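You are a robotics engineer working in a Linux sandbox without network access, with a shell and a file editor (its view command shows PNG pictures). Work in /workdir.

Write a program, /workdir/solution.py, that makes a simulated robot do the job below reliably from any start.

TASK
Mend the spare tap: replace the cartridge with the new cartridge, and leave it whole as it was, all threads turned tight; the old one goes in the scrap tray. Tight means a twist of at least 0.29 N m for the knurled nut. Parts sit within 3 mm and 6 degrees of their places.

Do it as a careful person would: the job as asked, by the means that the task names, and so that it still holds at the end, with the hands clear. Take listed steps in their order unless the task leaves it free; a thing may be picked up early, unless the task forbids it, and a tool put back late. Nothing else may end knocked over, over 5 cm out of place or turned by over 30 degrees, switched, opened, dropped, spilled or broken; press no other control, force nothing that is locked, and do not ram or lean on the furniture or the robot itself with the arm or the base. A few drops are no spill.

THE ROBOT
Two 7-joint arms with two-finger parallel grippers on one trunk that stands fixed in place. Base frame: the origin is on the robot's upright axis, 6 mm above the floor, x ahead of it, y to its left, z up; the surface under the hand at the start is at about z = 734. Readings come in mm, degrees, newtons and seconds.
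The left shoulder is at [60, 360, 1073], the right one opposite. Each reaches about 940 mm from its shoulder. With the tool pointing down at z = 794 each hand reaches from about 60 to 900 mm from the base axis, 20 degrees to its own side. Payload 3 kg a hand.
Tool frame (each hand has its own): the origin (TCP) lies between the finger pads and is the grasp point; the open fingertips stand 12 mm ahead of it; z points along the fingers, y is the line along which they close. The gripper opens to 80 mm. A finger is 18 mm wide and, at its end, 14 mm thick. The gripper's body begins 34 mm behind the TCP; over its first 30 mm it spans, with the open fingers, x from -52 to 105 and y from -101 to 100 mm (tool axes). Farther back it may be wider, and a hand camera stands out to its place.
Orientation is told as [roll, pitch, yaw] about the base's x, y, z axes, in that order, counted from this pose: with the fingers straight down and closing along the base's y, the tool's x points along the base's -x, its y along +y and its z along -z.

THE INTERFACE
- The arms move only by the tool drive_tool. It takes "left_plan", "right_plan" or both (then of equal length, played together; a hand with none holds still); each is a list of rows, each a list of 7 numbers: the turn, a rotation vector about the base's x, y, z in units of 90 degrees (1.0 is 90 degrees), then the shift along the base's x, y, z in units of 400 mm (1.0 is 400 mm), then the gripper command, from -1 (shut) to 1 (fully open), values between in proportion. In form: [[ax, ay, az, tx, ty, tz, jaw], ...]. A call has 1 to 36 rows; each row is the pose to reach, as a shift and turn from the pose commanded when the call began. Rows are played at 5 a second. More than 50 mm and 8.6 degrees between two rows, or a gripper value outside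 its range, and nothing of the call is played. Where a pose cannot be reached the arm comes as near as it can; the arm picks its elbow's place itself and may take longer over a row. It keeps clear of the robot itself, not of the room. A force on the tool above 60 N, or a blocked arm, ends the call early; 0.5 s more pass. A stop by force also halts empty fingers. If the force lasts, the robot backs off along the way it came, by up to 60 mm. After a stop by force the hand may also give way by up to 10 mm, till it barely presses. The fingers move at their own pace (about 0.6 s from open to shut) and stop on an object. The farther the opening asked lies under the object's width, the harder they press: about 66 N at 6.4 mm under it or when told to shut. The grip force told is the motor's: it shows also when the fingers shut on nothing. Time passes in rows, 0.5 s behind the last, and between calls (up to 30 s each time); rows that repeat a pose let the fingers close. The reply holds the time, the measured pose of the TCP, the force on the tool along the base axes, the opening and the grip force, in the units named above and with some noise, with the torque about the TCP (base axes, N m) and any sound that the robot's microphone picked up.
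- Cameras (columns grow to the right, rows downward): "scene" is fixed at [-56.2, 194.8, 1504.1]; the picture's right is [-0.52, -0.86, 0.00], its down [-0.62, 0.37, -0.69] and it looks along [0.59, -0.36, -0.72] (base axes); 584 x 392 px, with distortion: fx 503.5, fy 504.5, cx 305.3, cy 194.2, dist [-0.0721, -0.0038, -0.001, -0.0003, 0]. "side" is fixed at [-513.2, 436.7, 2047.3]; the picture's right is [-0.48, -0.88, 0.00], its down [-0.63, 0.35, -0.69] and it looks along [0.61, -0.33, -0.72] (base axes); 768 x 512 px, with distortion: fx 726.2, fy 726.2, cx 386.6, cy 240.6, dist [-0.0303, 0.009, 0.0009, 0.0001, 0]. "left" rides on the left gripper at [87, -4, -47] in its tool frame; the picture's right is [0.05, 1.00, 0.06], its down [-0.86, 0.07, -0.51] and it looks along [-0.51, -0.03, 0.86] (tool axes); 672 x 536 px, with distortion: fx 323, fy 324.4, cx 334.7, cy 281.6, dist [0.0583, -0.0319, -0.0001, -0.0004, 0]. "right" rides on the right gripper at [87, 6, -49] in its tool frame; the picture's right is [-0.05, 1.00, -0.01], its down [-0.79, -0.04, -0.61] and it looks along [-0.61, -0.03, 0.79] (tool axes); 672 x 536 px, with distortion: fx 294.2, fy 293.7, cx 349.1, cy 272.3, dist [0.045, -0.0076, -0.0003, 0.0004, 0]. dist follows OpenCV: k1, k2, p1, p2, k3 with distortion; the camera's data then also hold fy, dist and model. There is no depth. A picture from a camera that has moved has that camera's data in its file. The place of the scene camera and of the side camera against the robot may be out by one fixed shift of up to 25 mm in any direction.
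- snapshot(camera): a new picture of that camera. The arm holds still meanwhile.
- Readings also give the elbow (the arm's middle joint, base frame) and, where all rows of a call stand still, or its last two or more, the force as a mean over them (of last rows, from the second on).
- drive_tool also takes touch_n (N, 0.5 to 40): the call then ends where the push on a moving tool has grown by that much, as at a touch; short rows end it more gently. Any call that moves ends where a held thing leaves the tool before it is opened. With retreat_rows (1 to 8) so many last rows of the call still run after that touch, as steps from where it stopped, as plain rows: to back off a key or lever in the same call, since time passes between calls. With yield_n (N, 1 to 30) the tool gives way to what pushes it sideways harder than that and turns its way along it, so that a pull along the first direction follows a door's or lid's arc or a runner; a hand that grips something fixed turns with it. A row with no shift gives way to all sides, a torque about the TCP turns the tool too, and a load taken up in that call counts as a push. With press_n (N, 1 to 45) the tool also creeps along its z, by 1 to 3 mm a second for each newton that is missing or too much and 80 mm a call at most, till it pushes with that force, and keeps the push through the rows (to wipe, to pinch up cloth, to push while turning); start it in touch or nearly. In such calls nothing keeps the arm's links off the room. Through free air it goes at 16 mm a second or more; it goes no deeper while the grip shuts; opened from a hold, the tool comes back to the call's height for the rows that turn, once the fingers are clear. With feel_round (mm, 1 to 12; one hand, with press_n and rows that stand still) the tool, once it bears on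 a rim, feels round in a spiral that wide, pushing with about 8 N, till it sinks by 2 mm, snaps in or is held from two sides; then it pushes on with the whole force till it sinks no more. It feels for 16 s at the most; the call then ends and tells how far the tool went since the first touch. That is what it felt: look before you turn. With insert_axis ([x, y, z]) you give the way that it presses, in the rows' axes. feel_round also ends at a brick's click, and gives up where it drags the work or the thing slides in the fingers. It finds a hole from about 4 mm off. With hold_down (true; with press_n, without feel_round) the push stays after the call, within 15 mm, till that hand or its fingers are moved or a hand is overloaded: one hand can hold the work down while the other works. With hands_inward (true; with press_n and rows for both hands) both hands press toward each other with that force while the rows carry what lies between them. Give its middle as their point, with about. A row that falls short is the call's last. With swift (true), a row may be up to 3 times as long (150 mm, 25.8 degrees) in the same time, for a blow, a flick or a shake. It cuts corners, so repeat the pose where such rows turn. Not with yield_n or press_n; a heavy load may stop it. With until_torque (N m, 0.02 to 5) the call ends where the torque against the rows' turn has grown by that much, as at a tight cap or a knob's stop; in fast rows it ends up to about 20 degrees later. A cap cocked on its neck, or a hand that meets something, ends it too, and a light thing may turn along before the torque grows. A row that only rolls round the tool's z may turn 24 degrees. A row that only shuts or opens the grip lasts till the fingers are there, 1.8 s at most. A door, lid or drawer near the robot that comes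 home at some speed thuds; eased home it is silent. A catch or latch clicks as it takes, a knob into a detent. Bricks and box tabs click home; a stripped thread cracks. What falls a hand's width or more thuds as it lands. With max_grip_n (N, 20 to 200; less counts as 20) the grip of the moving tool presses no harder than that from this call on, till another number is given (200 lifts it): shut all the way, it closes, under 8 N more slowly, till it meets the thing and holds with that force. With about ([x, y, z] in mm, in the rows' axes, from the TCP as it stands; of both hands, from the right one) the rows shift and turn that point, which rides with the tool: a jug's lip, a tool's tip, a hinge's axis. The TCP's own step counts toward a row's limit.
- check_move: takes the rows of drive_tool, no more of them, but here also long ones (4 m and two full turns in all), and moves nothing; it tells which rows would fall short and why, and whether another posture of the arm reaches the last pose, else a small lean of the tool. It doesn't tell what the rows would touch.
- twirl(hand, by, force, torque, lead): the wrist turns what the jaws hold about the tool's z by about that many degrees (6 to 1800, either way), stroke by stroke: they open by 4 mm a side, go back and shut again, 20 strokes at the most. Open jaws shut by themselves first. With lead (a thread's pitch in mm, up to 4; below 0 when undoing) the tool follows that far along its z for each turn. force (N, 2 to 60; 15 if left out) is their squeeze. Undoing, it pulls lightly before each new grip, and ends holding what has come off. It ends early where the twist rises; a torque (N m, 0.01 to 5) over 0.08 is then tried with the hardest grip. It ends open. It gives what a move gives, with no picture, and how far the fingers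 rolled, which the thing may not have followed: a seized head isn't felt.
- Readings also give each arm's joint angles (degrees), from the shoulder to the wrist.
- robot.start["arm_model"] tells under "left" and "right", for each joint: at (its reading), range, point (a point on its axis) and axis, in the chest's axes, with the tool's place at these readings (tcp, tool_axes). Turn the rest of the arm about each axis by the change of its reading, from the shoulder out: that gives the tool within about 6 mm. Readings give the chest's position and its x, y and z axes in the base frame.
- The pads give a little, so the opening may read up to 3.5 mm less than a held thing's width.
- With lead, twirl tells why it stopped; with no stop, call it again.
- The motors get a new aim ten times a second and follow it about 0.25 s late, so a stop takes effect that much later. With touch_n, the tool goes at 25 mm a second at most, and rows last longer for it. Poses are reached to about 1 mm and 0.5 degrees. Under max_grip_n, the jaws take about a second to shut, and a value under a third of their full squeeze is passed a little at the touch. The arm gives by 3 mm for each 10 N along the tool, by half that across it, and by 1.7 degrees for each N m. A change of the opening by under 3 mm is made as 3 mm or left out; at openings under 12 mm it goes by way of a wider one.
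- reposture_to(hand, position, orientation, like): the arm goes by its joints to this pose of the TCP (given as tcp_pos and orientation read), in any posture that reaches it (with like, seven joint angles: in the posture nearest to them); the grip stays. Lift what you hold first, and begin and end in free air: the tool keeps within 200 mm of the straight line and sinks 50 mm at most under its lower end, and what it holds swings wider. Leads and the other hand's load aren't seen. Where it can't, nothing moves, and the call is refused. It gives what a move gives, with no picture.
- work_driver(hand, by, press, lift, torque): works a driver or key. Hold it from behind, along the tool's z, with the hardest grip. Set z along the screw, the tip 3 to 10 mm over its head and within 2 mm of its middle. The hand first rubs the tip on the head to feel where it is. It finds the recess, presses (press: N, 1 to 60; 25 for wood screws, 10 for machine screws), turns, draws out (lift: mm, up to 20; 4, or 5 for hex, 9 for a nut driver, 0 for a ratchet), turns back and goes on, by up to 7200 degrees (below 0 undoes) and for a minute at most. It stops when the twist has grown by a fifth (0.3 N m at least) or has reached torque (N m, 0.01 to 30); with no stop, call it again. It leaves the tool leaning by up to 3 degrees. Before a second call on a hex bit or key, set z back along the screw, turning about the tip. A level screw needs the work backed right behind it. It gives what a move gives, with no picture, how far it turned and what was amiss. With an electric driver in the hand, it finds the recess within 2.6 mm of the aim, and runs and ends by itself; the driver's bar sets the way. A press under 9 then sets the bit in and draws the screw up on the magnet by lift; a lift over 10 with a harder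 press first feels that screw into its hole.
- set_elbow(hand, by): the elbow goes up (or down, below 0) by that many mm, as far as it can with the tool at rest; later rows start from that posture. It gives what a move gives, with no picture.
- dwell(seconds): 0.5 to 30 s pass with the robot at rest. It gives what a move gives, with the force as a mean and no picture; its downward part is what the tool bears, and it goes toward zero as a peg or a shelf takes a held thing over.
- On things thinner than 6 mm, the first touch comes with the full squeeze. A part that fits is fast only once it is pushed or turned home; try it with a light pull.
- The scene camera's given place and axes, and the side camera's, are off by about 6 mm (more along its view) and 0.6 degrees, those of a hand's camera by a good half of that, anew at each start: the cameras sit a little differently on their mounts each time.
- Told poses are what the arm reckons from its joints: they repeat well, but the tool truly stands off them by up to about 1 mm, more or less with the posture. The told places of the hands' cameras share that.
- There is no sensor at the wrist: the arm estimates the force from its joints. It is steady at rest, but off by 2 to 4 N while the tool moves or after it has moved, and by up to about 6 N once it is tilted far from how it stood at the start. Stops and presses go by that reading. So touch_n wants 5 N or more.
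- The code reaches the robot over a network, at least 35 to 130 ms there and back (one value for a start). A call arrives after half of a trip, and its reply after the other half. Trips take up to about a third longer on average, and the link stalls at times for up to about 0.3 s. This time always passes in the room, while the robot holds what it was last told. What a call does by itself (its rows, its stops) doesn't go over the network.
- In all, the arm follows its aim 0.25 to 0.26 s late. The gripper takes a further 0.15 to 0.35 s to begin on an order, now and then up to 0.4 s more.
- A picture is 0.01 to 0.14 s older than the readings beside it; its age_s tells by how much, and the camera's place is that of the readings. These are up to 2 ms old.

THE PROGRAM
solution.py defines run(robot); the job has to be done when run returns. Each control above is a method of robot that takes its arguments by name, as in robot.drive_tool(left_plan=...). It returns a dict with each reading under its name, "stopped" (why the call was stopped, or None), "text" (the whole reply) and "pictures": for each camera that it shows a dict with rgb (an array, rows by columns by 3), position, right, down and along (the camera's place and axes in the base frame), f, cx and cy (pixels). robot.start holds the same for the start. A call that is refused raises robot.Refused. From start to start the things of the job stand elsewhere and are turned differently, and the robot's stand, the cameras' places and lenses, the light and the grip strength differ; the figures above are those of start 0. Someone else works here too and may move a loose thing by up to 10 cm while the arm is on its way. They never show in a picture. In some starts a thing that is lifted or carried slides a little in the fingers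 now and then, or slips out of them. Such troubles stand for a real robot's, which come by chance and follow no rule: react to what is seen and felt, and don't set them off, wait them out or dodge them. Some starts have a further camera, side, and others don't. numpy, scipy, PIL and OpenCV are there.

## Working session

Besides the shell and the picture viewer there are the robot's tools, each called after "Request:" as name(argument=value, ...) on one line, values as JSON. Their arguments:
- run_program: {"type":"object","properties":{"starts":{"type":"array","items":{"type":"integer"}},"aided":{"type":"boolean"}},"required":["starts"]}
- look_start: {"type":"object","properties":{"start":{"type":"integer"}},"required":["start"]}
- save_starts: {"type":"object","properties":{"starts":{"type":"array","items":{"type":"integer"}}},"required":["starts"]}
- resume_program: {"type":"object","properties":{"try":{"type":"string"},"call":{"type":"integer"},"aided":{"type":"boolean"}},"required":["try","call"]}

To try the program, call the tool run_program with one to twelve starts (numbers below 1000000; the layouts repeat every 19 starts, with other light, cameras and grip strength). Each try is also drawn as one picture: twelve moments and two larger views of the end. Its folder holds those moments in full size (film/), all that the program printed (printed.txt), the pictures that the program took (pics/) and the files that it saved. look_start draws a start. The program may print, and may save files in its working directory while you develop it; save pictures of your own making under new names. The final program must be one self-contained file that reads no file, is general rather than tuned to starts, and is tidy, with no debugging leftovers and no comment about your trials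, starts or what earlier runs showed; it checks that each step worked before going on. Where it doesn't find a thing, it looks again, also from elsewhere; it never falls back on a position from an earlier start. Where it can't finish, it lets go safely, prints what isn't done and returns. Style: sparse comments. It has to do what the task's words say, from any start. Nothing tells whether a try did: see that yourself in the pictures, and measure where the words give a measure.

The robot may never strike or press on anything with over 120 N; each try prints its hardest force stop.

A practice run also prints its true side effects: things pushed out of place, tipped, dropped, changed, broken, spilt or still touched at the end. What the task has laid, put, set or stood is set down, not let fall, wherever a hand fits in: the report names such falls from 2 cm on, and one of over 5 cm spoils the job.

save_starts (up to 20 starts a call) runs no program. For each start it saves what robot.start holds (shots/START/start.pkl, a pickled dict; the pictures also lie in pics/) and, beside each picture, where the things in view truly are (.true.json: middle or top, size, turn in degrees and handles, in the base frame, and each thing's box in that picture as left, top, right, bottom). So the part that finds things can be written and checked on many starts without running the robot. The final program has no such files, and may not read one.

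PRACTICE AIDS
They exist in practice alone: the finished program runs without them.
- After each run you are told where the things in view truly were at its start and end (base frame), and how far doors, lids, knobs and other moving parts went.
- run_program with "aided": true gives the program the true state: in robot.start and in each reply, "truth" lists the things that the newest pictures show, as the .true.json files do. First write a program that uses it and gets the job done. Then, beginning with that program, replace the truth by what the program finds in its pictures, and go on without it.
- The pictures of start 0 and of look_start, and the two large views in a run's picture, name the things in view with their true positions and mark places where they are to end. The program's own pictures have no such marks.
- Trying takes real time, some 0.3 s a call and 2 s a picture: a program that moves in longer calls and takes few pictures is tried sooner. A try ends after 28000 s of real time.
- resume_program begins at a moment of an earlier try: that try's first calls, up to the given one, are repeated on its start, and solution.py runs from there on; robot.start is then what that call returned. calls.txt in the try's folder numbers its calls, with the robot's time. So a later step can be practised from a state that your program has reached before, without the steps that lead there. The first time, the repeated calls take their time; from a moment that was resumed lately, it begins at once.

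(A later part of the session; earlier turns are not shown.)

```bash
cd /workdir && cat src/a_vision.py
```

```text
"""Strips a mixer tap, swaps its cartridge and builds it up again.

Lengths are in mm, angles in degrees. Sizes are nominal and multiplied by the scale seen on the tap.
A yaw is the way a hand faces; a part has the yaw of a hand whose camera is on its lever or rib side.
"""
from contextlib import suppress
from dataclasses import dataclass
from functools import cached_property, reduce
from itertools import chain, combinations, product

import cv2
import numpy as np
from scipy.optimize import least_squares, minimize
from scipy.spatial import cKDTree
from scipy.spatial.transform import Rotation

X, Y, Z = np.eye(3)


def unit(v):
    return v / np.maximum(np.linalg.norm(v, axis=-1, keepdims=True), 1e-9)


def wrap(angle, span=360.0):
    return (angle + span / 2) % span - span / 2


def heading(yaw):
    a = np.radians(yaw)
    return np.stack([np.cos(a), np.sin(a), 0 * a], -1)


def bearing(v):
    return np.degrees(np.arctan2(v[1], v[0]))


def angle_of(cosine):
    return np.degrees(np.arccos(np.clip(cosine, -1, 1)))


def turned(yaw, pitch=0.0, roll=0.0):
    return Rotation.from_euler('ZYX', [yaw, pitch, roll], degrees=True).as_matrix()


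def angles(rot):
    yaw, *lean = Rotation.from_matrix(rot).as_euler('ZYX', degrees=True)
    return yaw, tuple(lean)


def at(xy, z):
    return np.array([xy[0], xy[1], z], float)


def apart(a, b):
    return np.linalg.norm(np.asarray(a)[..., :2] - np.asarray(b)[..., :2], axis=-1)


def spread(half, step):
    n = int(half / step)
    return step * np.arange(-n, n + 1)


def lattice(xs, ys, zs=(0.0,)):
    return np.stack(np.meshgrid(xs, ys, zs, indexing='ij'), -1).reshape(-1, 3).astype(float)


def hoop(radius, height):
    return radius * heading(np.arange(0, 360, 22.5)) + height * Z


def string(a, b):
    return np.linspace(a, b, 2 + int(np.linalg.norm(np.subtract(b, a)) / 8))


@dataclass
class Pose:
    pos: np.ndarray
    rot: np.ndarray
    score: float = 0.0

    @property
    def yaw(self):
        return bearing(self.rot[:, 1]) - 90

    @property
    def tilt(self):
        return angle_of(self.rot[2, 2])

    def place(self, points):
        return self.pos + points @ self.rot.T

    def swung(self, point, turn):
        spin = cv2.Rodrigues(np.radians(turn))[0]
        return Pose(point + spin @ (self.pos - point), spin @ self.rot)


def finest(poses):
    return max(poses, key=lambda pose: pose.score)


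class View:
    """A picture of a hand camera. mount is the shared correction of that camera's place and axes."""

    def __init__(self, picture, mount):
        self.picture, self.rgb, self.mount = picture, np.ascontiguousarray(picture['rgb'], np.uint8), mount
        self.told_eye = np.array(picture['position'], float)
        self.told_axes = np.column_stack([picture['right'], picture['down'], picture['along']])
        self.f = picture['f']
        self.lens = np.array([[self.f, 0, picture['cx']], [0, picture.get('fy', self.f), picture['cy']], [0, 0, 1]])
        self.dist = np.array(picture.get('dist', np.zeros(5)), float)

    @property
    def eye(self):
        return self.told_eye + self.told_axes @ self.mount[:3]

    @property
    def axes(self):
        return self.told_axes @ cv2.Rodrigues(np.radians(self.mount[3:]))[0]

    def project(self, points):
        local = ((points - self.eye) @ self.axes).astype(np.float32)
        depth = np.maximum(local[..., 2], 1)
        x, y = local[..., 0] / depth, local[..., 1] / depth
        k1, k2, p1, p2 = self.dist[:4].tolist()
        r2 = np.minimum(x * x + y * y, 2.5)
        gain = 1 + r2 * (k1 + k2 * r2) + 2 * (p1 * y + p2 * x)
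        (fx, _, cx), (_, fy, cy) = self.lens[:2].tolist()
        return np.stack([(x * gain + p2 * r2) * fx + cx, (y * gain + p1 * r2) * fy + cy], -1)

    def rays(self, pixels):
        flat = cv2.undistortPoints(np.asarray(pixels, float).reshape(-1, 1, 2), self.lens, self.dist)[:, 0]
        return unit(np.column_stack([flat, np.ones(len(flat))])) @ self.axes.T

    def read(self, image, points):
        """Values of an image at rows by columns of points in the room; nan outside the picture."""
        return cv2.remap(image, self.project(points), None, cv2.INTER_LINEAR, borderValue=(np.nan,) * 4)

    @cached_property
    def coarse(self):
        halved = {key: self.picture[key] / 2 for key in ('f', 'fy', 'cx', 'cy') if key in self.picture}
        return View(dict(self.picture, rgb=cv2.pyrDown(self.rgb), **halved), self.mount)

    @cached_property
    def smooth(self):
        return cv2.GaussianBlur(self.rgb.astype(np.float32), (0, 0), 0.7)

    @cached_property
    def tone(self):
        """Logarithms of brightness, of red over green and of blue over green."""
        r, g, b = cv2.split(np.log(cv2.GaussianBlur(self.smooth, (0, 0), 0.8) + 4))
        return cv2.merge([(r + g + b) / 3, r - g, b - g])

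    @cached_property
    def edges(self):
        """Doubled-angle gradient, of length near 1 on the crest of any clear edge."""
        gx, gy = cv2.Scharr(self.smooth, -1, 1, 0), cv2.Scharr(self.smooth, -1, 0, 1)
        energy = (gx * gx + gy * gy).sum(2)
        crest = cv2.dilate(energy, np.ones((5, 5))) + 5 * float(np.percentile(energy, 35)) + 1
        return cv2.merge([(gx * gx - gy * gy).sum(2) / crest, (2 * gx * gy).sum(2) / crest])

    @cached_property
    def features(self):
        grey = cv2.cvtColor(self.rgb, cv2.COLOR_RGB2GRAY)
        grey = cv2.convertScaleAbs(grey, alpha=200 / max(np.percentile(grey, 95), 1))
        spots, marks = cv2.SIFT_create(3000, contrastThreshold=0.012).detectAndCompute(grey, None)
        return np.array([spot.pt for spot in spots]) - 0.25, marks


class Shape:
    """The edges of a thing standing on its origin, each with the normals of the faces that show it."""

    def __init__(self, gap=1.5):
        self.gap, self.points, self.walls = gap, np.zeros((0, 4, 3)), []

    def add(self, *columns):
        self.points = np.vstack([self.points, np.stack(np.broadcast_arrays(*columns), 1)])
        return self

    def rim(self, radius, height, face, wall=True, side=0.0):
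        angles = np.linspace(0, 360, max(18, int(6.3 * radius / self.gap)), endpoint=False)
        out = heading(angles)
        return self.add(radius * out + height * Z + side * Y, heading(angles + 90), face * Z, wall * out)

    def wall(self, radius, low, high):
        self.walls += [(radius, h) for h in np.arange(low + 1, high - 0.5, self.gap)]
        return self

    def line(self, a, b, face, other):
        a, b = np.array(a, float), np.array(b, float)
        return self.add(np.linspace(a, b, 3 + int(np.linalg.norm(b - a) / self.gap))[1:-1], unit(b - a), face, other)

    def slab(self, half_x, half_y, height, face=1):
        for out, along in ((half_x * X, half_y * Y), (half_y * Y, half_x * X)):
            for middle in (height * Z + out, height * Z - out):
                self.line(middle - along, middle + along, face * Z, face * Z)
        return self

    def post(self, half, low, high):
        for x, y in ((1, 1), (1, -1), (-1, 1), (-1, -1)):
            self.line((x * half, y * half, low), (x * half, y * half, high), x * X, y * Y)
        return self.slab(half, half, high)

    def outline(self, eye):
        facing = np.einsum('nkj,nj->nk', self.points[:, 2:], unit(eye - self.points[:, 0]))
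        shown = self.points[facing.max(1) > 0.08]
        radius, height = np.reshape(self.walls, (-1, 2)).T
        swing = angle_of(radius / max(np.hypot(*eye[:2]), 1e-6))
        limbs = [(radius[:, None] * heading(bearing(eye) + way * swing) + height[:, None] * Z)[swing > 20]
                 for way in (1, -1)]
        return np.vstack([shown[:, 0], *limbs]), np.vstack([shown[:, 1], np.tile(Z, (2 * len(limbs[0]), 1))])


def agreement(shape, scale, views, pos, rot, shifts=np.zeros((1, 3))):
    """How well the pictures' edges follow the shape at each shift from a pose; about 0.6 for a match."""
    total, count = 0.0, 0
    for view in views:
        points, along = shape.outline((view.eye - pos) @ rot / scale)
        points = pos + scale * points @ rot.T
        u, v = unit(view.project(points + 0.5 * along @ rot.T) - view.project(points)).T
        normals = np.column_stack([v * v - u * u, -2 * u * v]).ravel()
        if len(points):
            found = view.read(view.edges, points + shifts[:, None])
            total = total + np.nan_to_num(found).reshape(len(shifts), -1) @ normals
            count += len(points)
    return total / max(count, 1) + np.zeros(len(shifts))


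def refine(shape, scale, views, pose, ways=(X, Y), spins=()):
    """The best pose nearby, free to shift along ways and to turn about spins."""
    def moved(x):
        turn = np.radians(3 * x[len(ways):] @ np.reshape(spins, (-1, 3)))
        return pose.pos + x[:len(ways)] @ np.array(ways), cv2.Rodrigues(turn)[0] @ pose.rot

    n = len(ways) + len(spins)
    best = minimize(lambda x: -agreement(shape, scale, views, *moved(x))[0], np.zeros(n), method='Nelder-Mead',
                    options=dict(initial_simplex=0.6 * np.eye(n + 1, n, -1), xatol=0.03, fatol=1e-3))
    return Pose(*moved(best.x), -best.fun)


def search(shape, scale, views, starts, reach, rise=0.0, spins=(), keep=4):
    """The best pose within reach (sideways) and rise (upright) of any of the starting poses."""
    found = []
    for start in starts:
        step = 1.3 * np.mean([np.linalg.norm(start.pos - view.eye) / view.f for view in views])
        tile = min(reach, 48.0)
        shifts = lattice(spread(tile, step), spread(tile, step), spread(rise, step))
        tiles = spread(reach + tile - 1, 2 * tile) if reach > tile else [0.0]
        for middle in start.pos + lattice(tiles, tiles):
            for some in np.array_split(shifts, 1 + len(shifts) // 4000):
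                scores = agreement(shape, scale, views, middle, start.rot, some)
                found.append(Pose(middle + some[scores.argmax()], start.rot, scores.max()))
    found.sort(key=lambda pose: -pose.score)
    ways = [X, Y] * bool(reach) + [Z] * bool(rise)
    return finest(refine(shape, scale, views, pose, ways, spins) for pose in found[:keep])


def all_round(pose, step, half=180):
    return [Pose(pose.pos, turned(yaw) @ pose.rot) for yaw in spread(half, step)]


def point_cloud(views):
    """Points of textured surfaces, triangulated between all pairs of pictures."""
    cloud = [np.zeros((0, 3))]
    for a, b in combinations([view for view in views if len(view.features[0]) > 1], 2):
        matches = cv2.BFMatcher().knnMatch(a.features[1], b.features[1], k=2)
        pairs = np.array([(m.queryIdx, m.trainIdx) for m, n in matches if m.distance < 0.85 * n.distance])
        if not len(pairs):
            continue
        pa, pb = a.features[0][pairs[:, 0]], b.features[0][pairs[:, 1]]
        ra, rb, base = a.rays(pa), b.rays(pb), b.eye - a.eye
        cross = np.cross(ra, rb)
        sine2 = np.maximum((cross ** 2).sum(1), 1e-9)
        da, db = ((np.cross(base, ray) * cross).sum(1) / sine2 for ray in (rb, ra))
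        meet = abs(cross @ base) / np.sqrt(sine2) < 0.004 * np.hypot(da, db)
        good = meet & (sine2 > 0.01) & (np.minimum(da, db) > 100) & (np.maximum(da, db) < 900) & (apart(pa, pb) > 3)
        cloud.append((a.eye + ra * da[:, None])[good])
    return np.vstack(cloud)


def hub_shape():
    return Shape().rim(16.85, 26, 1).rim(2.1, 26.1, 1, False, 3.96).rim(2.1, 26.1, 1, False, -3.96)


def handle_shape():
    shape = hub_shape().rim(20.7, 22, 1).wall(20.7, 0, 22).rim(20.7, 0, -1, False).slab(5, 5, 0, -1)
    for side, (half, root, face) in product((1, -1), ((6.5, 23.7, Z), (7.75, 22.4, Z), (7.75, 19.5, -Z))):
        shape.line((-24, side * half, root), (-82, side * half, root + 8.45), face, unit(face + 0.5 * side * Y))
    return shape.line((-85.5, -6, 31.5), (-85.5, 6, 31.5), Z, -Z)


def barrel_shape():
    shape = Shape().rim(17.2, 0.5, -1).wall(17.2, 0, 37.5).rim(17.1, 38, 1)
    return shape.rim(11.9, 39, 0).wall(11.8, 39, 49).rim(11.7, 49.3, 1)


def cartridge_shape():
    shape = barrel_shape().post(4.25, 50, 77)
    for y in (3.45, -3.45):
        shape.line((-19.9, y, 13.5), (-19.9, y, 35), -X, -X)
    return shape.line((-19.9, -3.4, 13.5), (-19.9, 3.4, 13.5), -X, -X)


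def cup_shape(hole, height, brim, brim_height, radius, bore):
    shape = Shape().rim(hole, height, 1, False).rim(brim, brim_height, 1).wall(radius, 0, 0.92 * brim_height)
    return shape.rim(radius, 0, -1).rim(bore, 0, -1, False)


@dataclass(eq=False)
class Part:
    name: str
    seat: float  # height of its foot over the table when it is fitted
    height: float
    radius: float
    width: float  # between the jaws
    grip: float  # height of the grasp over its foot
    shape: Shape
    core: Shape = None  # the nearly round piece of a part that goes on one way only
    squeeze: float = 200.0
    push: float = 7.0

    @property
    def middle(self):
        return min(self.height / 2, 24) * Z

    @property
    def girths(self):
        """Heights over its foot at which it can be grasped, with its width there."""
        if self in CARTRIDGES:
            return [(20, 34.4), (30, 34.4), (self.grip, self.width)]
        return [(height, self.width) for height in np.linspace(5, self.grip, 3)]

    @property
    def safe_tilt(self):
        """A tilt from which it surely falls back onto its foot."""
        return 0.6 * bearing((self.middle[2], self.radius))

    @cached_property
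    def bulk(self):
        """Points that span the surface."""
        if self in CARTRIDGES:
            return np.vstack([hoop(17.5, 0), hoop(17.5, 19), hoop(17.5, 38), hoop(12, 50), hoop(6, 64), hoop(6, 77)])
        hoops = [hoop(self.radius, share * self.height) for share in (0, 0.45, 0.9)]
        return np.vstack(hoops + [hoop(0.8 * self.radius, self.height)] + [LEVER] * (self is HANDLE))

    @property
    def stances(self):
        """The pitch and roll of each way that it can rest on a table."""
        if self is HANDLE:
            return [(0, 0), (-24, 0), (3.6, 180), (-10, 90), (-10, -90)]
        return [(0, 0), (90, 0)] + [(0, 180)] * (self in (DOME, NUT))

    @property
    def leans(self):
        """Tilts that it may have against the plate or the tray."""
        return (66, 74, 82) if self in CARTRIDGES else () if self is HANDLE else (20, 35, 50, 70)


HANDLE = Part('handle', 128.5, 26, 20.7, 40.25, 18, handle_shape(), hub_shape(), push=10)
DOME = Part('dome', 79.6, 48, 26.5, 52.2, 37, cup_shape(8.75, 48, 24.75, 45.9, 26.5, 24.7), push=10)
NUT = Part('nut', 82.4, 36.3, 23.5, 47, 29, cup_shape(12.4, 36.3, 22.5, 36.2, 23.5, 21), push=8)
RING = Part('ring', 106, 8.7, 17.3, 33.6, 6, cup_shape(13.1, 8.7, 17.3, 8.7, 17.3, 13.1), squeeze=30)
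OLD = Part('old cartridge', 67.5, 77, 17.2, 9, 66, cartridge_shape(), barrel_shape(), push=22)
NEW = Part('new cartridge', 67.5, 77, 17.2, 9, 66, cartridge_shape(), barrel_shape(), push=22)
CARTRIDGES = (OLD, NEW)
LEVER = np.vstack([string((-24, y, z), (-85, y, z + 8.6)) for y in (-8, 8) for z in (17, 23.7)])
PLATE = Shape(4.0).slab(44.3, 59, 19.1)
TRAY = Shape(3.0).slab(47.5, 47.5, 23.5)
PLATE_TOP, NECK_TOP, STEM_TOP, HUB_TOP = 19.1, 92.0, 144.5, 154.5
TRAY_FLOOR, TRAY_TOP = 3.5, 24.0
PITCH, TIGHT = 1.5, 0.29


class Chart:
    """The tones that some pictures show on a level square, as maps of the same grid."""
    CELL = 3.0

    def __init__(self, views, middle, half, images=None):
        cells = spread(half, self.CELL)
        self.points = (middle + lattice(cells, cells)).reshape(len(cells), len(cells), 3)
        images = images or [view.tone for view in views]
        self.tones = np.ma.masked_invalid([view.read(image, self.points) for view, image in zip(views, images)])

    def tint(self, weights, neutral):
        return np.ma.median((self.tones - neutral).dot(np.array(weights, float)), 0).filled(0).astype(np.float32)

    def blobs(self, tint, radius, count):
        """The middles of the patches of about that radius that stand out most from their surroundings."""
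        inner, outer = (cv2.GaussianBlur(tint, (0, 0), k * radius / self.CELL) for k in (0.6, 1.2))
        strength = inner - outer
        peaks = (strength == cv2.dilate(strength, np.ones((9, 9)))) & (strength > 0.01)
        return self.points[peaks][np.argsort(-strength[peaks])[:count]]


def table_height(cloud):
    levels = cloud[(cloud[:, 2] > 640) & (cloud[:, 2] < 840), 2]
    if len(levels) < 20:
        return None
    busiest = levels[(abs(levels - levels[:, None]) < 3).sum(1).argmax()]
    return np.median(levels[abs(levels - busiest) < 5])


def likely_handles(views, middle):
    """Poses that the handle may have over a wooden plate, the likeliest first."""
    chart = Chart(views, middle + PLATE_TOP * Z, 480)
    warmth = chart.tint((0, 1, -1), np.ma.median(chart.tones.reshape(-1, 3), 0))
    starts = [Pose(at(spot, middle[2] + HANDLE.seat), np.eye(3)) for spot in chart.blobs(warmth.clip(-0.1, 0.5), 55, 8)]
    return sorted((search(HANDLE.core, 1, views, [start], 40, 18) for start in starts), key=lambda pose: -pose.score)


def mat_round(views, tap, scale):
    """The mat's tone, its bare points, and how far each lies from anything that isn't mat."""
    chart = Chart(views, tap.pos, 320)
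    beyond = (abs((chart.points - tap.pos) @ tap.rot)[..., :2] / scale - (45, 59)).max(-1)
    border = (beyond > 15) & (beyond < 70)
    usual = np.ma.median(chart.tones[:, border], 1)
    off = chart.tones - usual[:, None, None]
    alike = (off[..., 0] > -0.5) & (off[..., 0] < 0.25) & (np.ma.hypot(off[..., 1], off[..., 2]) < 0.09)
    bare = (alike.mean(0).filled(0) > 0.45).astype(np.uint8)
    bare = cv2.morphologyEx(cv2.medianBlur(bare, 3), cv2.MORPH_OPEN, np.ones((7, 7)))
    labels = cv2.connectedComponents(bare)[1]
    bare &= np.isin(labels, labels[border & (beyond < 40)])
    room = chart.CELL * cv2.distanceTransform(bare, cv2.DIST_L2, 5)
    return np.ma.median(usual, 0).filled(0), chart.points[::3, ::3].reshape(-1, 3), room[::3, ::3].ravel()


def see_tray(views, middle, half, neutral):
    """The pose of the red scrap tray, or None."""
    chart = Chart(views, middle + TRAY_TOP / 2 * Z, half)
    red = chart.tint((0, 1, 0), neutral)
    for spot in chart.blobs(np.clip(red - 0.35, 0, 0.5), 50, 3):
        starts = all_round(Pose(at(spot, middle[2]), np.eye(3)), 3, 45)
        pose = finest(search(TRAY, scale, views, starts, 20, spins=[Z], keep=2) for scale in 1 + spread(0.05, 0.025))
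        inside = abs((chart.points - pose.pos) @ pose.rot)[..., :2].max(-1) < 42
        if pose.score > 0.25 and (red[inside] > 0.43).mean() > 0.35:
            return pose
    return None


def blue_spots(views, middle, neutral):
    chart = Chart(views, middle + 25 * Z, 420)
    blue = np.sort((chart.tones - neutral).dot(np.array([0, -1.0, 1])).filled(0), 0)
    return chart.blobs(blue[-(len(views) + 1) // 2:].mean(0).clip(0, None), 20, 4)


def changed_spots(before, after, middle, known):
    """Where pairs of pictures from the same places differ, apart from the known things."""
    changes = []
    for old, new in zip(before, after):
        change = new.tone - old.tone
        change = np.clip(abs(change - np.median(change, (0, 1))).max(2) / 0.15 - 0.4, 0, 1)
        for points in known:
            cv2.fillConvexPoly(change, cv2.convexHull(new.project(points).astype(np.int32)), np.nan)
        changes.append(change)
    chart = Chart(after, middle, 420, changes)
    votes = chart.tones.sum(0).filled(0) / (chart.tones.count(0) + 0.5)
    return chart.blobs(votes.astype(np.float32) ** 2, 22, 6)


def see_standing(part, scale, views, near, reach):
    starts = all_round(near, 30, 75 * (part is HANDLE))
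    pose = search(part.core or part.shape, scale, views, starts, reach, spins=[Z] * (part is HANDLE))
    if part.core:
        whole = search(part.shape, scale, views, all_round(pose, 3), 0.5, spins=[Z], keep=8)
        return Pose(whole.pos, whole.rot, max(pose.score, whole.score))
    return pose


def see_part(part, scale, views, spots):
    """The pose of a part that rests in any way near one of some spots, or leans on something there."""
    def fit(stance):
        rest, centre = turned(0, *stance), (part.bulk.min(0) + part.bulk.max(0)) / 2
        height = -scale * ((part.bulk - centre) @ rest[2]).min()
        yaws = spread(180 * (part is HANDLE or stance[0] % 180 > 0), 6 if part.core else 10)
        starts = [Pose(spot + height * Z - scale * turned(yaw) @ rest @ centre, turned(yaw) @ rest)
                  for spot in spots for yaw in yaws]
        spins = [Z] * (len(yaws) > 1)
        pose = search(part.shape, scale, [view.coarse for view in views], starts, 48 if part is HANDLE else 34, spins=spins)
        rolls = [pose.swung(pose.pos, roll * pose.rot[:, 2]) for roll in spread(180 * (part in CARTRIDGES), 10)]
        return search(part.shape, scale, views, rolls, 3, spins=spins)

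    resting = [fit(stance) for stance in part.stances]
    leaning = finest(refine(part.shape, scale, views, pose, (X, Y, Z), (X, Y, Z))
                     for pose in resting + [fit((tilt, 0)) for tilt in part.leans])
    return leaning if leaning.score > 1.25 * finest(resting).score else finest(resting)


def see_askew(part, scale, views, near):
    """The pose of a part that hangs in any way near a pose."""
    middle = near.place(scale * part.middle)
    starts = [near] + [near.swung(middle, tilt * heading(way)) for tilt in (10, 22) for way in range(0, 360, 30)]
    pose = search(part.shape, scale, [view.coarse for view in views], starts, 12, 18, (X, Y, Z))
    return refine(part.shape, scale, views, pose, (X, Y, Z), (X, Y, Z))


def see_held(part, scale, view, load, pivot):
    """The pose of a part between the fingers, where it may have slid down or swung about the pivot's direction."""
    rough = search(part.core or part.shape, scale, [view], [Pose(load.pos - 4 * Z, load.rot)], 6, 11)
    starts, spins = all_round(rough, 1.5, 12 * bool(part.core)), [Z] * bool(part.core)
    slid = search(part.shape, scale, [view], starts, 0.4, 0.4, spins)
    shoulder = rough.place(scale * min(part.height, 38) * Z)
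    starts = [start.swung(shoulder, tip * pivot) for start in starts for tip in spread(15, 1.5)]
    swung = search(part.shape, scale, [view], starts, 1.2, 1.2, spins + [pivot])
    return swung if swung.score > 1.2 * slid.score else slid


def blueness(view, points, neutral):
    return np.nan_to_num((view.read(view.tone, points[None]) - neutral) @ (0, -1, 1)).mean()


def rib_contrast(view, pose, scale, neutral):
    """How much of the blue of the new cartridge's barrel is missing where the pose puts the rib."""
    def blue(turn, radius):
        return blueness(view, pose.place(scale * (np.arange(19, 31)[:, None] * Z - radius * heading(turn))), neutral)

    flanks = min(blue(-35, 17.2), blue(35, 17.2))
    return (flanks - blue(0, 19.9)) / max(flanks, 0.3)
```

```bash
cd /workdir && cat src/b_hand.py src/c_bench.py
```

```text
class Stuck(Exception):
    """The job can't go on."""


class Mishap(Exception):
    """A step went wrong and may be tried again after a fresh look."""


PLUMB = (0.0, 0.0)
FINGERTIPS = 11.9
PLAY, TIGHT_PLAY = 22, 11  # by how much the jaws open wider than what they take


class Hand:
    """One arm, moved by absolute poses [x, y, z, yaw, pitch, roll]; the yaw isn't wrapped."""
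    REACH = 775.0

    def __init__(self, robot, side):
        self.robot, self.side, self.reply = robot, side, robot.start
        self.sign = 1 if side == 'left' else -1
        self.shoulder = np.array([60.0, 360.0 * self.sign])
        self.mount = np.zeros(6)
        self.aim = np.zeros(6)
        self.aim = self.reached
        self.lean, self.jaw = PLUMB, min(self.opening, 80.0)
        self.sounds = ''

    def read(self, name):
        return np.array(self.reply[f'{self.side}_{name}'], float)

    @property
    def reached(self):
        roll, pitch, yaw = self.read('orientation')
        return np.r_[self.pos, self.aim[3] + wrap(yaw - self.aim[3]), pitch, roll]

    @property
    def pos(self):
        return self.read('tcp_pos')

    @property
    def rot(self):
        return turned(*self.reached[3:])

    @property
    def yaw(self):
        return self.aim[3]

    @property
    def opening(self):
        return float(self.read('opening'))

    @property
    def push(self):
        return self.read('wrist_force')[2]

    @property
    def twist(self):
        return self.read('ft_torque')[2]

    def spare_reach(self, xy):
        return self.REACH - apart(xy, self.shoulder)

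    def within_reach(self, xy, spare=0.0):
        out = np.asarray(xy)[:2] - self.shoulder
        return self.shoulder + out * min(1, (self.REACH - spare) / np.linalg.norm(out))

    def yaw_range(self, xy):
        middle = bearing(np.asarray(xy)[:2] - self.shoulder) - 47 * self.sign
        return middle - 145, middle + 145

    def nearest_yaw(self, xy, yaw):
        """The direction within the wrist's range at that place that comes nearest."""
        low, high = self.yaw_range(xy)
        return np.clip((low + high) / 2 + wrap(yaw - (low + high) / 2), low, high)

    def can_face(self, xy, yaw):
        return abs(wrap(self.nearest_yaw(xy, yaw) - yaw)) < 0.1

    def plan(self, poses):
        spins = Rotation.from_euler('ZYX', poses[:, 3:], degrees=True) * Rotation.from_matrix(turned(*self.aim[3:]).T)
        rows = np.column_stack([spins.as_rotvec(degrees=True) / 90, (poses - self.aim)[:, :3] / 400,
                                np.full(len(poses), self.jaw / 40 - 1)])
        return {self.side + '_plan': rows.tolist()}

    def can_reach(self, tcp, yaw, lean):
        goal = np.r_[tcp, yaw, lean]
        above = np.r_[at(tcp, max(self.aim[2], tcp[2] + 150)), yaw, lean]
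        poses = np.vstack([np.linspace(self.aim, above, 9)[1:], goal])
        return 'fall short' not in self.robot.check_move(**self.plan(poses))['text']

    def move(self, xy=None, z=None, yaw=None, lean=None, jaw=None, step=35.0, hold=0, **options):
        """Goes there in a straight line; False if the robot stopped short."""
        self.lean = self.lean if lean is None else lean
        self.jaw = self.jaw if jaw is None else min(jaw, 80.0)
        goal = np.r_[(self.aim if xy is None else xy)[:2], self.aim[2] if z is None else z,
                     self.yaw if yaw is None else yaw, self.lean]
        while True:
            way = goal - self.aim
            count = int(np.ceil(max(np.linalg.norm(way[:3]) / step, abs(way[3:]).sum() / 8, 1)))
            shares = np.minimum(np.arange(1, count + hold + 1) / count, 1)[:36]
            shares = shares[shares * abs(way[3:]).sum() < 170]
            self.reply = self.robot.drive_tool(**self.plan(self.aim + shares[:, None] * way), **options)
            text = self.reply['text']
            self.sounds += ''.join(line for line in text.splitlines() if 'heard' in line)
            if self.reply['stopped'] or 'out of reach' in text:
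                self.aim = self.reached
                if 'left the tool' in text:
                    raise Mishap('it slipped out of the fingers')
                return False
            self.aim = self.aim + shares[-1] * way
            if shares[-1] == 1:
                return True

    def go(self, *pose, **options):
        if not self.move(*pose, **options):
            raise Mishap(f'the {self.side} arm was stopped on its way')

    def settle(self, tcp, yaw, **options):
        """Goes to a pose in free air and takes out what the arm falls short by."""
        for _ in range(3):
            self.go(tcp, tcp[2], yaw, hold=1, **options)
            miss = abs(self.reached - self.aim)
            if miss[:2].max() < 0.45 and miss[2] < 1 and miss[3:].max() < 0.45:
                break
            self.aim = self.reached

    def back_off(self, by, **options):
        goal = self.aim[:3] + by * turned(*self.aim[3:])[:, 2]
        return self.move(goal, goal[2], **options)

    def unwind(self):
        """Brings the elbow back over the arm; it creeps aside as the wrist turns to and fro."""
        like = self.read('joint angles')
        if abs(like[2]) > 40:
            like[[0, 1, 2, 4]] = -self.sign * bearing(self.pos[:2] - self.shoulder), 0, 0, 0
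            self.go(z=self.aim[2] + 60)
            with suppress(self.robot.Refused):
                self.reply = self.robot.reposture_to(hand=self.side, position=self.aim[:3].tolist(),
                                                     orientation=wrap(self.aim[:2:-1]).tolist(), like=like.tolist())
                self.aim = self.reached

    def look(self):
        return View(self.robot.snapshot(camera=self.side)['pictures'][self.side], self.mount)

    def stow(self):
        self.move(z=max(self.aim[2], 1080))
        self.move((330, 540 * self.sign), 1150, 0, PLUMB, jaw=80, step=45)


def gripper_boxes(opening):
    """Lower and upper corners of pads, fingers, body, camera and wrist, with x the way the hand faces and z up."""
    spans = ((-9, 9, opening / 2 + 15, -12, 6), (-11, 11, opening / 2 + 27, 6, 34), (-22, 22, 103, 34, 60),
             (-33, 33, 103, 60, 100), (-105, 52, 21, 44, 56), (-116, 52, 21, 56, 100), (-65, 65, 103, 100, 300))
    return np.array([((back, -half, low), (front, half, high)) for back, front, half, low, high in spans], np.float32)


def clearance(obstacles, tcps, rot, opening):
    """The least gap between the gripper and some points, for each place of the TCP."""
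    x, y, z = (np.float32(obstacles @ axis) - np.float32(np.atleast_2d(tcps) @ axis)[:, None] for axis in rot.T)
    gaps = [reduce(np.maximum, (low[0] - x, x - high[0], abs(y) - high[1], low[2] - z, z - high[2])).min(1)
            for low, high in gripper_boxes(opening)]
    return np.min(gaps, 0)


def gripper_bottom(ups, opening):
    """The height of the gripper's lowest corner over the TCP, for each vertical given in its axes."""
    return (gripper_boxes(opening) * np.reshape(ups, (-1, 1, 1, 3))).min(2).sum(2).min(1)


class Bench:
    """What is known of the table, and the choices that follow from it."""

    def __init__(self, tap, scale):
        self.tap, self.scale = tap, scale
        self.tray = self.neutral = self.mat = self.room = None
        self.cloud = np.zeros((0, 3))
        self.places = {}

    def level(self, height):
        return self.tap.pos[2] + height * self.scale

    def seat(self, part):
        return Pose(at(self.tap.pos, self.level(part.seat)), self.tap.rot)

    def grip_height(self, part):
        return max(part.grip * self.scale, FINGERTIPS + 1.4, (STEM_TOP - part.seat) * self.scale - 30)

    def gape(self, width, play=PLAY):
        return min(width * self.scale + play, 80)

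    def in_tray(self, point, half=42):
        return abs((point - self.tray.pos) @ self.tray.rot)[:2].max() < half

    def floors(self, spot):
        """The points under a spot on which a part may rest."""
        beyond = (abs((spot - self.tap.pos) @ self.tap.rot)[:2] / self.scale - (45, 59)).max()
        heights = [TRAY_FLOOR * self.in_tray(spot)] + [PLATE_TOP] * int(beyond < 15)
        return [at(spot, self.level(height)) for height in heights]

    def stood(self, pose):
        floor = min(self.floors(pose.pos), key=lambda point: abs(point[2] - pose.pos[2]))
        return Pose(floor, turned(pose.yaw))

    def note_surroundings(self, views):
        cloud = np.unique(np.round(point_cloud(views) / 6) * 6, axis=0)
        cloud = cloud[cKDTree(cloud).query_ball_point(cloud, 22, return_length=True) >= 4]
        keep = (abs((cloud - self.tap.pos) @ self.tap.rot + 40 * X)[:, :2] - (115, 75)).max(1) > 0
        keep &= (cloud[:, 2] > self.level(28)) & (apart(cloud, self.tap.pos) < 520)
        for pose, radius, height in ((self.tray, 80, 45), (self.places[NEW], 35, 100)):
            keep &= (apart(cloud, pose.pos) > radius) | (cloud[:, 2] > self.level(height))
        self.cloud = np.unique(np.round(cloud[keep] / 12) * 12, axis=0)

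    def stack(self, but=None):
        """Points of the tap's body and of the parts that are on it."""
        points = [hoop(27, height) for height in (20, 40, 60, 80)] + [hoop(21, NECK_TOP)]
        points += [part.bulk + part.seat * Z for part in (HANDLE, DOME, NUT, *CARTRIDGES)
                   if part not in self.places and part is not but]
        return self.tap.place(self.scale * np.vstack(points))

    def loose(self, but=None):
        return [pose.place(self.scale * part.bulk) for part, pose in self.places.items() if part is not but]

    def taken(self, part, pose):
        """Whether another part is known to lie where this pose would put the part."""
        middle = pose.place(self.scale * part.middle)
        return any(apart(place.place(self.scale * other.middle), middle) < 22
                   for other, place in self.places.items() if other is not part)

    def obstacles(self, but=None):
        plate = lattice(spread(45, 11), spread(60, 12), [PLATE_TOP])
        spout = [string((-30, y, z), (-132, y, z)) for y in (-11, 11) for z in (55, 82)]
        things = [self.tap.place(self.scale * np.vstack([plate, *spout])), self.stack(but), self.cloud]
        if self.tray:
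            rim = lattice(spread(48, 12), spread(48, 12), [TRAY_TOP])
            things.append(self.tray.place(rim[abs(rim[:, :2]).max(1) > 40]))
            if OLD not in self.places and but is not OLD:
                things.append(self.tray.place(OLD.bulk + TRAY_FLOOR * Z))
        return np.vstack(things + self.loose(but))

    def base(self, part, hold, rot):
        """From the TCP to the point that would rest on a table under the middle of a held part."""
        return at(rot @ hold.place(self.scale * part.middle), (hold.place(self.scale * part.bulk) @ rot[2]).min())

    def tray_spots(self, hand):
        """Points of the tray's floor, each with a merit."""
        spots = self.tray.place(lattice(spread(15, 5), spread(15, 5), [TRAY_FLOOR]))
        spots = spots[hand.spare_reach(spots) > -5]
        return spots, 20 * np.minimum(hand.spare_reach(spots), 5) - 3 * apart(spots, self.tray.pos)

    def mat_spots(self, hands, part, shun=None):
        """Bare points of the mat that the hands reach, each with a merit."""
        reach = np.min([hand.spare_reach(self.mat) for hand in hands], 0)
        merit = 0.5 * np.minimum(self.room, 50) + np.minimum(reach, 90) - apart(self.mat, self.tap.pos)
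        if shun:
            merit += 5 * np.minimum(apart(self.mat, shun.pos), 170)
        usable = (self.room > part.radius * self.scale + 6) & (reach > 10)
        return self.mat[usable], merit[usable]

    def best_spots(self, spots, merit, hands, part, hold, lean, gape):
        """Spots and yaws with room for a held part and the open hand, the best first."""
        obstacles = self.obstacles(part)
        near, choices = cKDTree(obstacles[obstacles[:, 2] < self.level(100), :2]), []
        for yaw in np.linspace(*hands[0].yaw_range(self.tap.pos), 21)[2:-2] if len(spots) else ():
            rot = turned(yaw, *lean)
            tcps = spots - self.base(part, hold, rot)
            margin = near.query((tcps[:, None] + hold.place(self.scale * part.bulk[::2]) @ rot.T)[..., :2])[0].min(1)
            gap = np.minimum(margin - 3, clearance(obstacles, tcps, rot, gape))
            gap = np.minimum(gap, near.query(spots[:, :2])[0] - part.radius * self.scale - 3)
            axis = rot @ hold.rot[:, 2]
            later = turned(bearing(axis), 50) if axis[2] < 0.5 else turned(yaw)
            later_gap = np.minimum(clearance(obstacles, tcps, later, gape), hands[-1].spare_reach(tcps + 200 * later[:, 2]))
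            worth = (merit + 40 * np.minimum(gap, 12) + 10 * np.minimum(later_gap, 12) + 2 * np.minimum(margin, 25)
                     - 0.1 * abs(yaw - hands[0].yaw))
            if gap[worth.argmax()] > 1:
                choices.append((worth.max(), spots[worth.argmax()], yaw))
        return [choice[1:] for choice in sorted(choices, key=lambda choice: -choice[0])]

    def grip_yaw(self, hand, part):
        """The yaw at which to take a standing part straight from above, or None."""
        pose = self.places[part]
        if pose.tilt > 6 or hand.spare_reach(pose.pos) < 0:
            return None
        if part in CARTRIDGES:
            turns = [(quarter + off, 4 * abs(off) + 200 * (not hand.can_face(self.tap.pos, self.tap.yaw + quarter)))
                     for quarter in (0, 90, -90, 180) for off in spread(24, 12)]
        else:
            turns = [(turn, abs(turn) * (part is HANDLE)) for turn in spread(45 if part is HANDLE else 180, 15)]
            turns += [(180 + turn, 60 + abs(turn)) for turn in spread(45, 15)]
        obstacles, choices = self.obstacles(part), []
        for turn, cost in turns:
            yaw = hand.nearest_yaw(pose.pos, pose.yaw + turn)
            gap = clearance(obstacles, pose.pos + self.grip_height(part) * Z, turned(yaw), self.gape(part.width))[0]
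            fits = part is not HANDLE or hand.can_face(self.tap.pos, self.tap.yaw + turn)
            if gap > 1 and fits and hand.can_face(pose.pos, pose.yaw + turn):
                choices.append((25 * min(gap, 8) - cost - 0.1 * abs(wrap(turn)), yaw))
        return max(choices)[1] if choices else None

    def leaning_grasps(self, part):
        """Grasps across a part as it lies, with their width and the lean that best stands it up; the best first."""
        pose = self.places[part]
        obstacles = np.vstack([self.obstacles(part)] + [pose.place(self.scale * LEVER)] * (part is HANDLE))
        obstacles = obstacles[np.argsort(apart(obstacles, pose.pos))[:900]]
        body = pose.place(self.scale * part.bulk)
        floor = self.floors(pose.pos)[0][2]
        leans = lattice(spread(60, 4), spread(32, 4))[:, :2]
        ups = np.array([turned(0, *lean)[2] for lean in leans])
        bottoms = {width: gripper_bottom(ups, self.gape(width)) for _, width in part.girths}
        sides = heading(np.array([80, -80]) if part is HANDLE else spread(180, 10))
        choices = []
        for turn, tip in product(spread(180, 15)[1:], spread(180, 5)[1:]):
            rot = pose.rot @ turned(turn, tip)
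            if rot[2, 2] < 0.38:
                continue
            inner = ups @ rot.T @ pose.rot
            standing, lying = angle_of(inner[:, 2]), angle_of((inner @ sides.T).max(1))
            gain = np.where(standing < part.safe_tilt, 300 - 4 * standing, np.where(lying < 20, -3 * lying, -np.inf))
            gain -= 0.3 * abs(leans).sum(1) + 0.3 * angle_of(rot[2, 2]) + 40 * abs(rot[2, 1])
            options = []
            for (height, width), back in product(part.girths, (0, 4, 8)):
                tcp = pose.place(self.scale * height * Z) + back * rot[:, 2]
                held = (body - tcp) @ rot
                gap = tcp[2] + gripper_bottom(rot[2], self.gape(width, TIGHT_PLAY))[0] - floor
                later = bottoms[width] - (held @ ups.T).min(0)
                worth = np.where(later > 0.5, gain + 6 * np.minimum(later, 4), -np.inf)
                if gap > 0.5 and np.isfinite(worth.max()) and (held[:, 2] - 10 * (abs(held[:, 0]) > 25)).max() < 31:
                    room = clearance(obstacles, tcp, rot, self.gape(width, TIGHT_PLAY))[0]
                    if room > 1:
                        options.append((worth.max() + 8 * min(gap, 3) + 6 * min(room, 7) - 0.3 * back ** 2 + 0.5 * width,
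                                        Pose(tcp, rot), width, tuple(leans[worth.argmax()])))
            choices += sorted(options, key=lambda option: -option[0])[:1]
        return [choice[1:] for choice in sorted(choices, key=lambda choice: -choice[0])]
```

```bash
cd /workdir && sed -n 1,330p src/d_job.py
```

```text
SEEN, SURE = 0.22, 0.27
NUDGES = ((0, 0, 0), (-1.1, 0, -2.5), (1.1, 0, 2.5), (0, 1, 0), (0, -1, 0), (-2.2, 0, 0), (2.2, 0, 0),
          (-1, -1, 2.5), (1, 1, -2.5), (-1, 1, 0), (1, -1, 0), (0, 0, 5), (0, 0, -5))


class Job:
    def __init__(self, robot):
        self.fitter, self.helper = Hand(robot, 'left'), Hand(robot, 'right')
        self.hand = self.fitter
        self.bench = self.before = None
        self.held = self.hold = self.width = None
        self.laid = set()
        self.seats = {}
        self.offsets = [0.0]  # how far ahead of the tap's axis the camera saw the parts that were lifted off it

    # Getting about

    def use(self, hand):
        if hand is not self.hand:
            self.hand.stow()
            self.hand = hand

    def safe_height(self, path):
        rots = [turned(*pose[3:]) for pose in path]
        lows = [gripper_bottom(rot[2], 80)[0] for rot in rots] + [self.base(rot)[2] for rot in rots if self.held]
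        least = self.bench.stack(self.held)[:, 2].max() + 14 - min(lows)
        if not self.held:
            least = max(least, self.bench.level(HUB_TOP) + 35)
        obstacles = self.bench.obstacles(self.held)
        for height in least + np.arange(0, 180, 15):
            if all(clearance(obstacles, at(pose, height), rot, 80)[0] > 8 for pose, rot in zip(path, rots)):
                break
        return height

    def fly(self, xy, yaw, z=None, lean=PLUMB, jaw=None):
        """Rises clear of everything, crosses over and then takes the given height."""
        hand, step = self.hand, 22 if self.held else 40
        goal = np.r_[at(xy, hand.aim[2]), yaw, lean]
        height = self.safe_height(np.linspace(hand.aim, goal, 12))
        z = height if z is None else z
        if abs(goal - hand.aim).max() > 8:
            if hand.aim[2] < height - 1:
                hand.go(z=height, step=25)
            hand.unwind()
            if z < height - 1:
                hand.go(xy, height, yaw, lean, jaw, step)
        hand.go(xy, z, yaw, lean, jaw, step, hold=1)

    # Looking

    def look_at(self, xy, yaw=None, z=None):
        hand = self.hand
        xy = hand.within_reach(xy, 15)
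        self.fly(xy, hand.nearest_yaw(xy, hand.yaw if yaw is None else yaw), z)
        return hand.look()

    def look_round(self, xy, count, z=None):
        low, high = self.hand.yaw_range(xy)
        yaws = np.linspace(low + 25, high - 25, count)
        order = 1 if abs(yaws[0] - self.hand.yaw) < abs(yaws[-1] - self.hand.yaw) else -1
        return [self.look_at(xy, yaw, z) for yaw in yaws[::order]][::order]

    def overview(self):
        self.use(self.fitter)
        self.hand.go(z=self.bench.level(0) + 300, jaw=80)
        return self.look_round(self.bench.tap.pos, 4, self.bench.level(0) + 300)

    def sweeps(self):
        """Rows of pictures from high over the table."""
        for x, ys in ((430, (260, 130, 0, -130)), (560, (-130, 0, 130, 260)), (300, (390, 190, -10, -210))):
            self.hand.move(z=max(self.hand.aim[2], 1080), jaw=80)
            views = []
            for y in ys:
                self.hand.move((x, y), 1080, 0, step=45, hold=1)
                views.append(self.hand.look())
            yield views

    def survey(self):
        self.helper.stow()
        for views in self.sweeps():
            table = table_height(point_cloud(views))
            ahead = np.mean([view.eye for view in views], 0) + 200 * X
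            guesses = [] if table is None else likely_handles(views, at(ahead, table))
            if any(self.find_tap(guess.pos) for guess in guesses[:3]):
                return self.map_table(views)
        raise Stuck('the tap was not found')

    def find_tap(self, guess):
        """Looks at the handle from several sides, which also shows how the camera sits on the hand."""
        hand = self.hand
        top = guess + HANDLE.height * Z
        hand.move(hand.within_reach(top, 30), top[2] + 135, 0, step=45, hold=1)
        views = [hand.look()]
        hub = search(HANDLE.core, 1, views, all_round(Pose(guess, np.eye(3)), 30, 60), 20, 14, [Z])
        if hub.score < 0.42 or hand.spare_reach(guess) < 0:
            return False
        sights = [views[0].project(hub.pos + HANDLE.height * Z)]
        ray = views[0].rays(sights[0])[0]
        top = views[0].eye + ray * (top[2] - views[0].eye[2]) / ray[2]
        low, high = hand.yaw_range(top)
        for yaw, rise in ((low + 130, 110), (low + 20, 110), (low + 70, 50), (high - 130, 45), (high - 20, 45), (0, 42)):
            hand.go(top, top[2] + rise, yaw, hold=1)
            view = hand.look()
            seen = search(HANDLE.core, 1, [view], [Pose(top - HANDLE.height * Z, hub.rot)], 14, 12)
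            if seen.score > 0.35:
                views.append(view)
                sights.append(view.project(seen.pos + HANDLE.height * Z))
                top = self.adjust_camera(views, sights, top)
        if len(views) < 5:
            return False

        hand.settle(top + 32 * Z, 0, jaw=0)
        hand.go(hold=3)
        for _ in range(3):
            if hand.move(z=top[2] - 2, step=1.6, touch_n=6):
                raise Stuck('the handle was not where it was seen')
            if hand.pos[2] < top[2] + 22:
                break
        top = self.adjust_camera(views, sights, at(top, hand.pos[2] - FINGERTIPS), felt=True)
        hand.go(z=top[2] + 40)
        hand.go(jaw=80)

        fits = []
        for scale in 1 + spread(0.14, 0.008):
            foot = Pose(top - scale * HUB_TOP * Z, hub.rot)
            fits += [(agreement(PLATE, scale, views, foot.pos, start.rot)[0], scale, start)
                     for start in all_round(foot, 1, 12)]
        _, scale, plate = max(fits, key=lambda fit: fit[0])
        plate = refine(PLATE, scale, views, plate, [Z], [Z])
        scale = (top[2] - plate.pos[2] - scale * PLATE_TOP) / (HUB_TOP - PLATE_TOP)
        handle = top - scale * HANDLE.height * Z
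        rot = max((turned(plate.yaw + quarter) for quarter in (0, 90, 180, 270)),
                  key=lambda rot: agreement(HANDLE.shape, scale, views, handle, rot)[0])
        self.bench = Bench(Pose(top - scale * HUB_TOP * Z, rot), scale)
        return plate.score > SEEN

    def adjust_camera(self, views, sights, point, felt=False):
        mount = self.hand.mount

        def misses(x):
            mount[:] = x[:6]
            seen = [view.project(x[6:]) - sight for view, sight in zip(views, sights)]
            return np.r_[np.ravel(seen), 0.13 * x[:3], 1.6 * x[3:6], (5 if felt else 0.02) * (x[8] - point[2])]

        def slopes(x):
            return np.column_stack([(misses(x + d) - misses(x - d)) / 0.2 for d in 0.1 * np.eye(9)])

        best = least_squares(misses, np.r_[mount, point], slopes, loss='soft_l1').x
        mount[:] = best[:6]
        return best[6:]

    def map_table(self, views):
        bench = self.bench
        self.before = self.overview()
        views = views + self.before
        bench.neutral, bench.mat, bench.room = mat_round(views, bench.tap, bench.scale)
        self.find_tray(chain([views], self.sweeps()))
        starts = [Pose(at(spot, bench.level(0)), np.eye(3)) for spot in blue_spots(views, bench.tap.pos, bench.neutral)]
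        bench.places[NEW] = search(NEW.core, bench.scale, views, starts + [bench.tap], 20)
        bench.note_surroundings(views)

    def find_tray(self, looks):
        for views in looks:
            tray = see_tray(views, self.bench.tap.pos, 450, self.bench.neutral)
            if tray:
                self.bench.tray = tray
                return
        raise Mishap('the scrap tray was not found')

    def tray_looks(self):
        yield [self.hand.look()]
        yield self.look_round(self.bench.tray.pos, 3)
        yield self.look_round(self.bench.tap.pos, 4, self.bench.level(0) + 300)

    def on_tap(self, part):
        """The part's pose if it is seen on the tap's axis."""
        self.use(self.fitter)
        bench, start, views = self.bench, self.bench.seat(part), []
        start.pos[2] += 10
        z = bench.level(max(part.seat + part.height + 12, STEM_TOP)) + 24
        for turn in (0, -50, 40):
            views.append(self.look_at(start.pos, start.yaw + turn, z))
            pose = search(part.shape, bench.scale, views, [start], 0, 14)
            if refine(part.shape, bench.scale, views, pose).score > SURE:
                return pose
        pose = see_askew(part, bench.scale, views, start)
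        return pose if pose.score > SEEN else None

    def find(self, part):
        self.use(self.fitter)
        best = Pose(self.bench.tap.pos, np.eye(3))
        for pose in self.sightings(part):
            best = finest([best, pose])
            if best.score > SURE:
                break
        if best.score < SEEN:
            raise Mishap('it was not found')
        self.bench.places[part] = best
        return best

    def sightings(self, part):
        """Looks for a part where it was left, round about there, and then all over the table."""
        last = self.bench.places.get(part)
        if last and last.tilt < 25:
            yield see_standing(part, self.bench.scale, [self.look_at(last.pos, last.yaw)], self.bench.stood(last), 18)
        if last:
            yield self.inspect(part, last.place(self.bench.scale * part.middle))
        for spot in self.suspects(part):
            with suppress(Mishap):
                yield self.inspect(part, spot)

    def inspect(self, part, spot):
        bench, views = self.bench, self.look_round(spot, 3)
        poses = [see_standing(part, bench.scale, views, Pose(bench.floors(spot)[0], np.eye(3)), 96),
                 see_part(part, bench.scale, views, bench.floors(spot))]
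        for pose in poses:
            barrel = pose.place(bench.scale * (part.middle + hoop(8, -8)))
            blue = max(blueness(view, barrel, bench.neutral) for view in views) > 0.25
            if part in CARTRIDGES and blue != (part is NEW):
                pose.score = 0.0
            elif bench.taken(part, pose):
                pose.score /= 2
        return finest(poses)

    def suspects(self, part):
        bench, views = self.bench, self.overview()
        if part is NEW:
            for some in chain([views], self.sweeps()):
                yield from blue_spots(some, bench.tap.pos, bench.neutral)[:2]
        else:
            known = [bench.stack(part), bench.seat(HANDLE).place(bench.scale * HANDLE.bulk), *bench.loose(part)]
            yield from changed_spots(self.before, views, bench.tap.pos + part.middle, known)

    def find_rib(self):
        """Looks at the sides of the square stem in turn, till the rib faces the camera."""
        bench, pose = self.bench, self.bench.places[NEW]
        yaws = pose.yaw + np.array([0, 90, 180, 270])
        contrasts = np.array([0.0 if self.hand.can_face(pose.pos, yaw) else 0.3 for yaw in yaws])
        for k in np.flatnonzero(contrasts == 0):
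            if contrasts.max() < 0.55:
                view = self.look_at(pose.pos, yaws[k])
                seen = search(NEW.core, bench.scale, [view], [Pose(pose.pos, turned(yaws[k]))], 6)
                if seen.score < SEEN:
                    raise Mishap('it was no longer there')
                contrasts[k] = rib_contrast(view, seen, bench.scale, bench.neutral)
        bench.places[NEW] = Pose(pose.pos, turned(yaws[contrasts.argmax()]))

    # Holding

    def base(self, rot):
        return self.bench.base(self.held, self.hold, rot)

    @property
    def foot(self):
        return self.hand.pos + self.base(self.hand.rot)

    @property
    def load(self):
        return Pose(self.hand.pos + self.hand.rot @ self.hold.pos, self.hand.rot @ self.hold.rot)

    @load.setter
    def load(self, pose):
        self.hold = Pose((pose.pos - self.hand.pos) @ self.hand.rot, self.hand.rot.T @ pose.rot, pose.score)

    @property
    def gripping(self):
        return -3.5 < self.hand.opening - self.width * self.bench.scale < 4

    def clamp(self, part):
        self.hand.move(jaw=0, hold=6 if part.squeeze < 200 else 4, max_grip_n=part.squeeze)
        if not self.gripping:
            self.hand.move(hold=5)
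        if not self.gripping:
            raise Mishap('the fingers did not close on it')

    def grasp(self, part, pose, tcp, yaw, width=None, play=PLAY):
        """Comes down along the fingers and takes the part."""
        hand, self.width = self.hand, width or part.width
        back = turned(yaw, *hand.lean)[:, 2]
        hand.settle(tcp + back * ((hand.aim[:3] - tcp) @ back), yaw, jaw=self.bench.gape(self.width, play))
        if not any(hand.move(tcp, tcp[2], yaw, step=5, touch_n=force) or np.linalg.norm(hand.pos - tcp) < 2.5
                   for force in (8, 12)):
            raise Mishap('the fingers met something')
        self.clamp(part)
        self.held, self.load = part, pose
        self.bench.places.pop(part, None)
        self.laid.discard(part)

    def measure_hold(self):
        if not self.gripping:
            raise Mishap('it slipped out of the fingers')
        pose = see_held(self.held, self.bench.scale, self.hand.look(), self.load, self.hand.rot[:, 1])
        if pose.score > SEEN:
            self.load = pose

    def release(self):
        part, self.held = self.held, None
        self.hand.move(jaw=self.bench.gape(self.width), hold=4)
        if part in self.bench.places and self.hand.lean == PLUMB:
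            self.shake_off(part)
        self.hand.back_off(45, step=12, hold=1)

    def shake_off(self, part):
        """Rocks the open hand if the part has followed a finger, till it stays behind."""
        hand, pose = self.hand, self.bench.places[part]
        for _ in range(4):
            seen = search(part.core or part.shape, self.bench.scale, [hand.look()], [pose], 14)
            drift = (seen.pos - pose.pos) @ hand.rot[:, 1]
            if seen.score < SEEN or abs(drift) < 3:
                return
            pose.pos = seen.pos
            for pitch in (14, -14, 0):
                hand.move(lean=(pitch, 0), hold=1)
            hand.move(hand.aim[:3] + 5 * np.sign(drift) * hand.rot[:, 1], hold=1)

    def set_down(self, floor):
        """Lowers the held part till it rests, and lets go."""
        hand = self.hand
        hand.move(z=floor + 20 - self.base(hand.rot)[2], step=10, hold=1)
        self.measure_hold()
        for force in (6, 8, 10):
            touched = not hand.move(z=floor - 10 - self.base(hand.rot)[2], step=2.5, touch_n=force)
            if self.foot[2] < floor + 3:
                break
        if not touched or self.foot[2] > floor + 12:
            self.bench.room[apart(self.bench.mat, self.foot) < 40] = 0
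            raise Mishap('it did not come to rest')
        self.bench.places[self.held] = self.load
```

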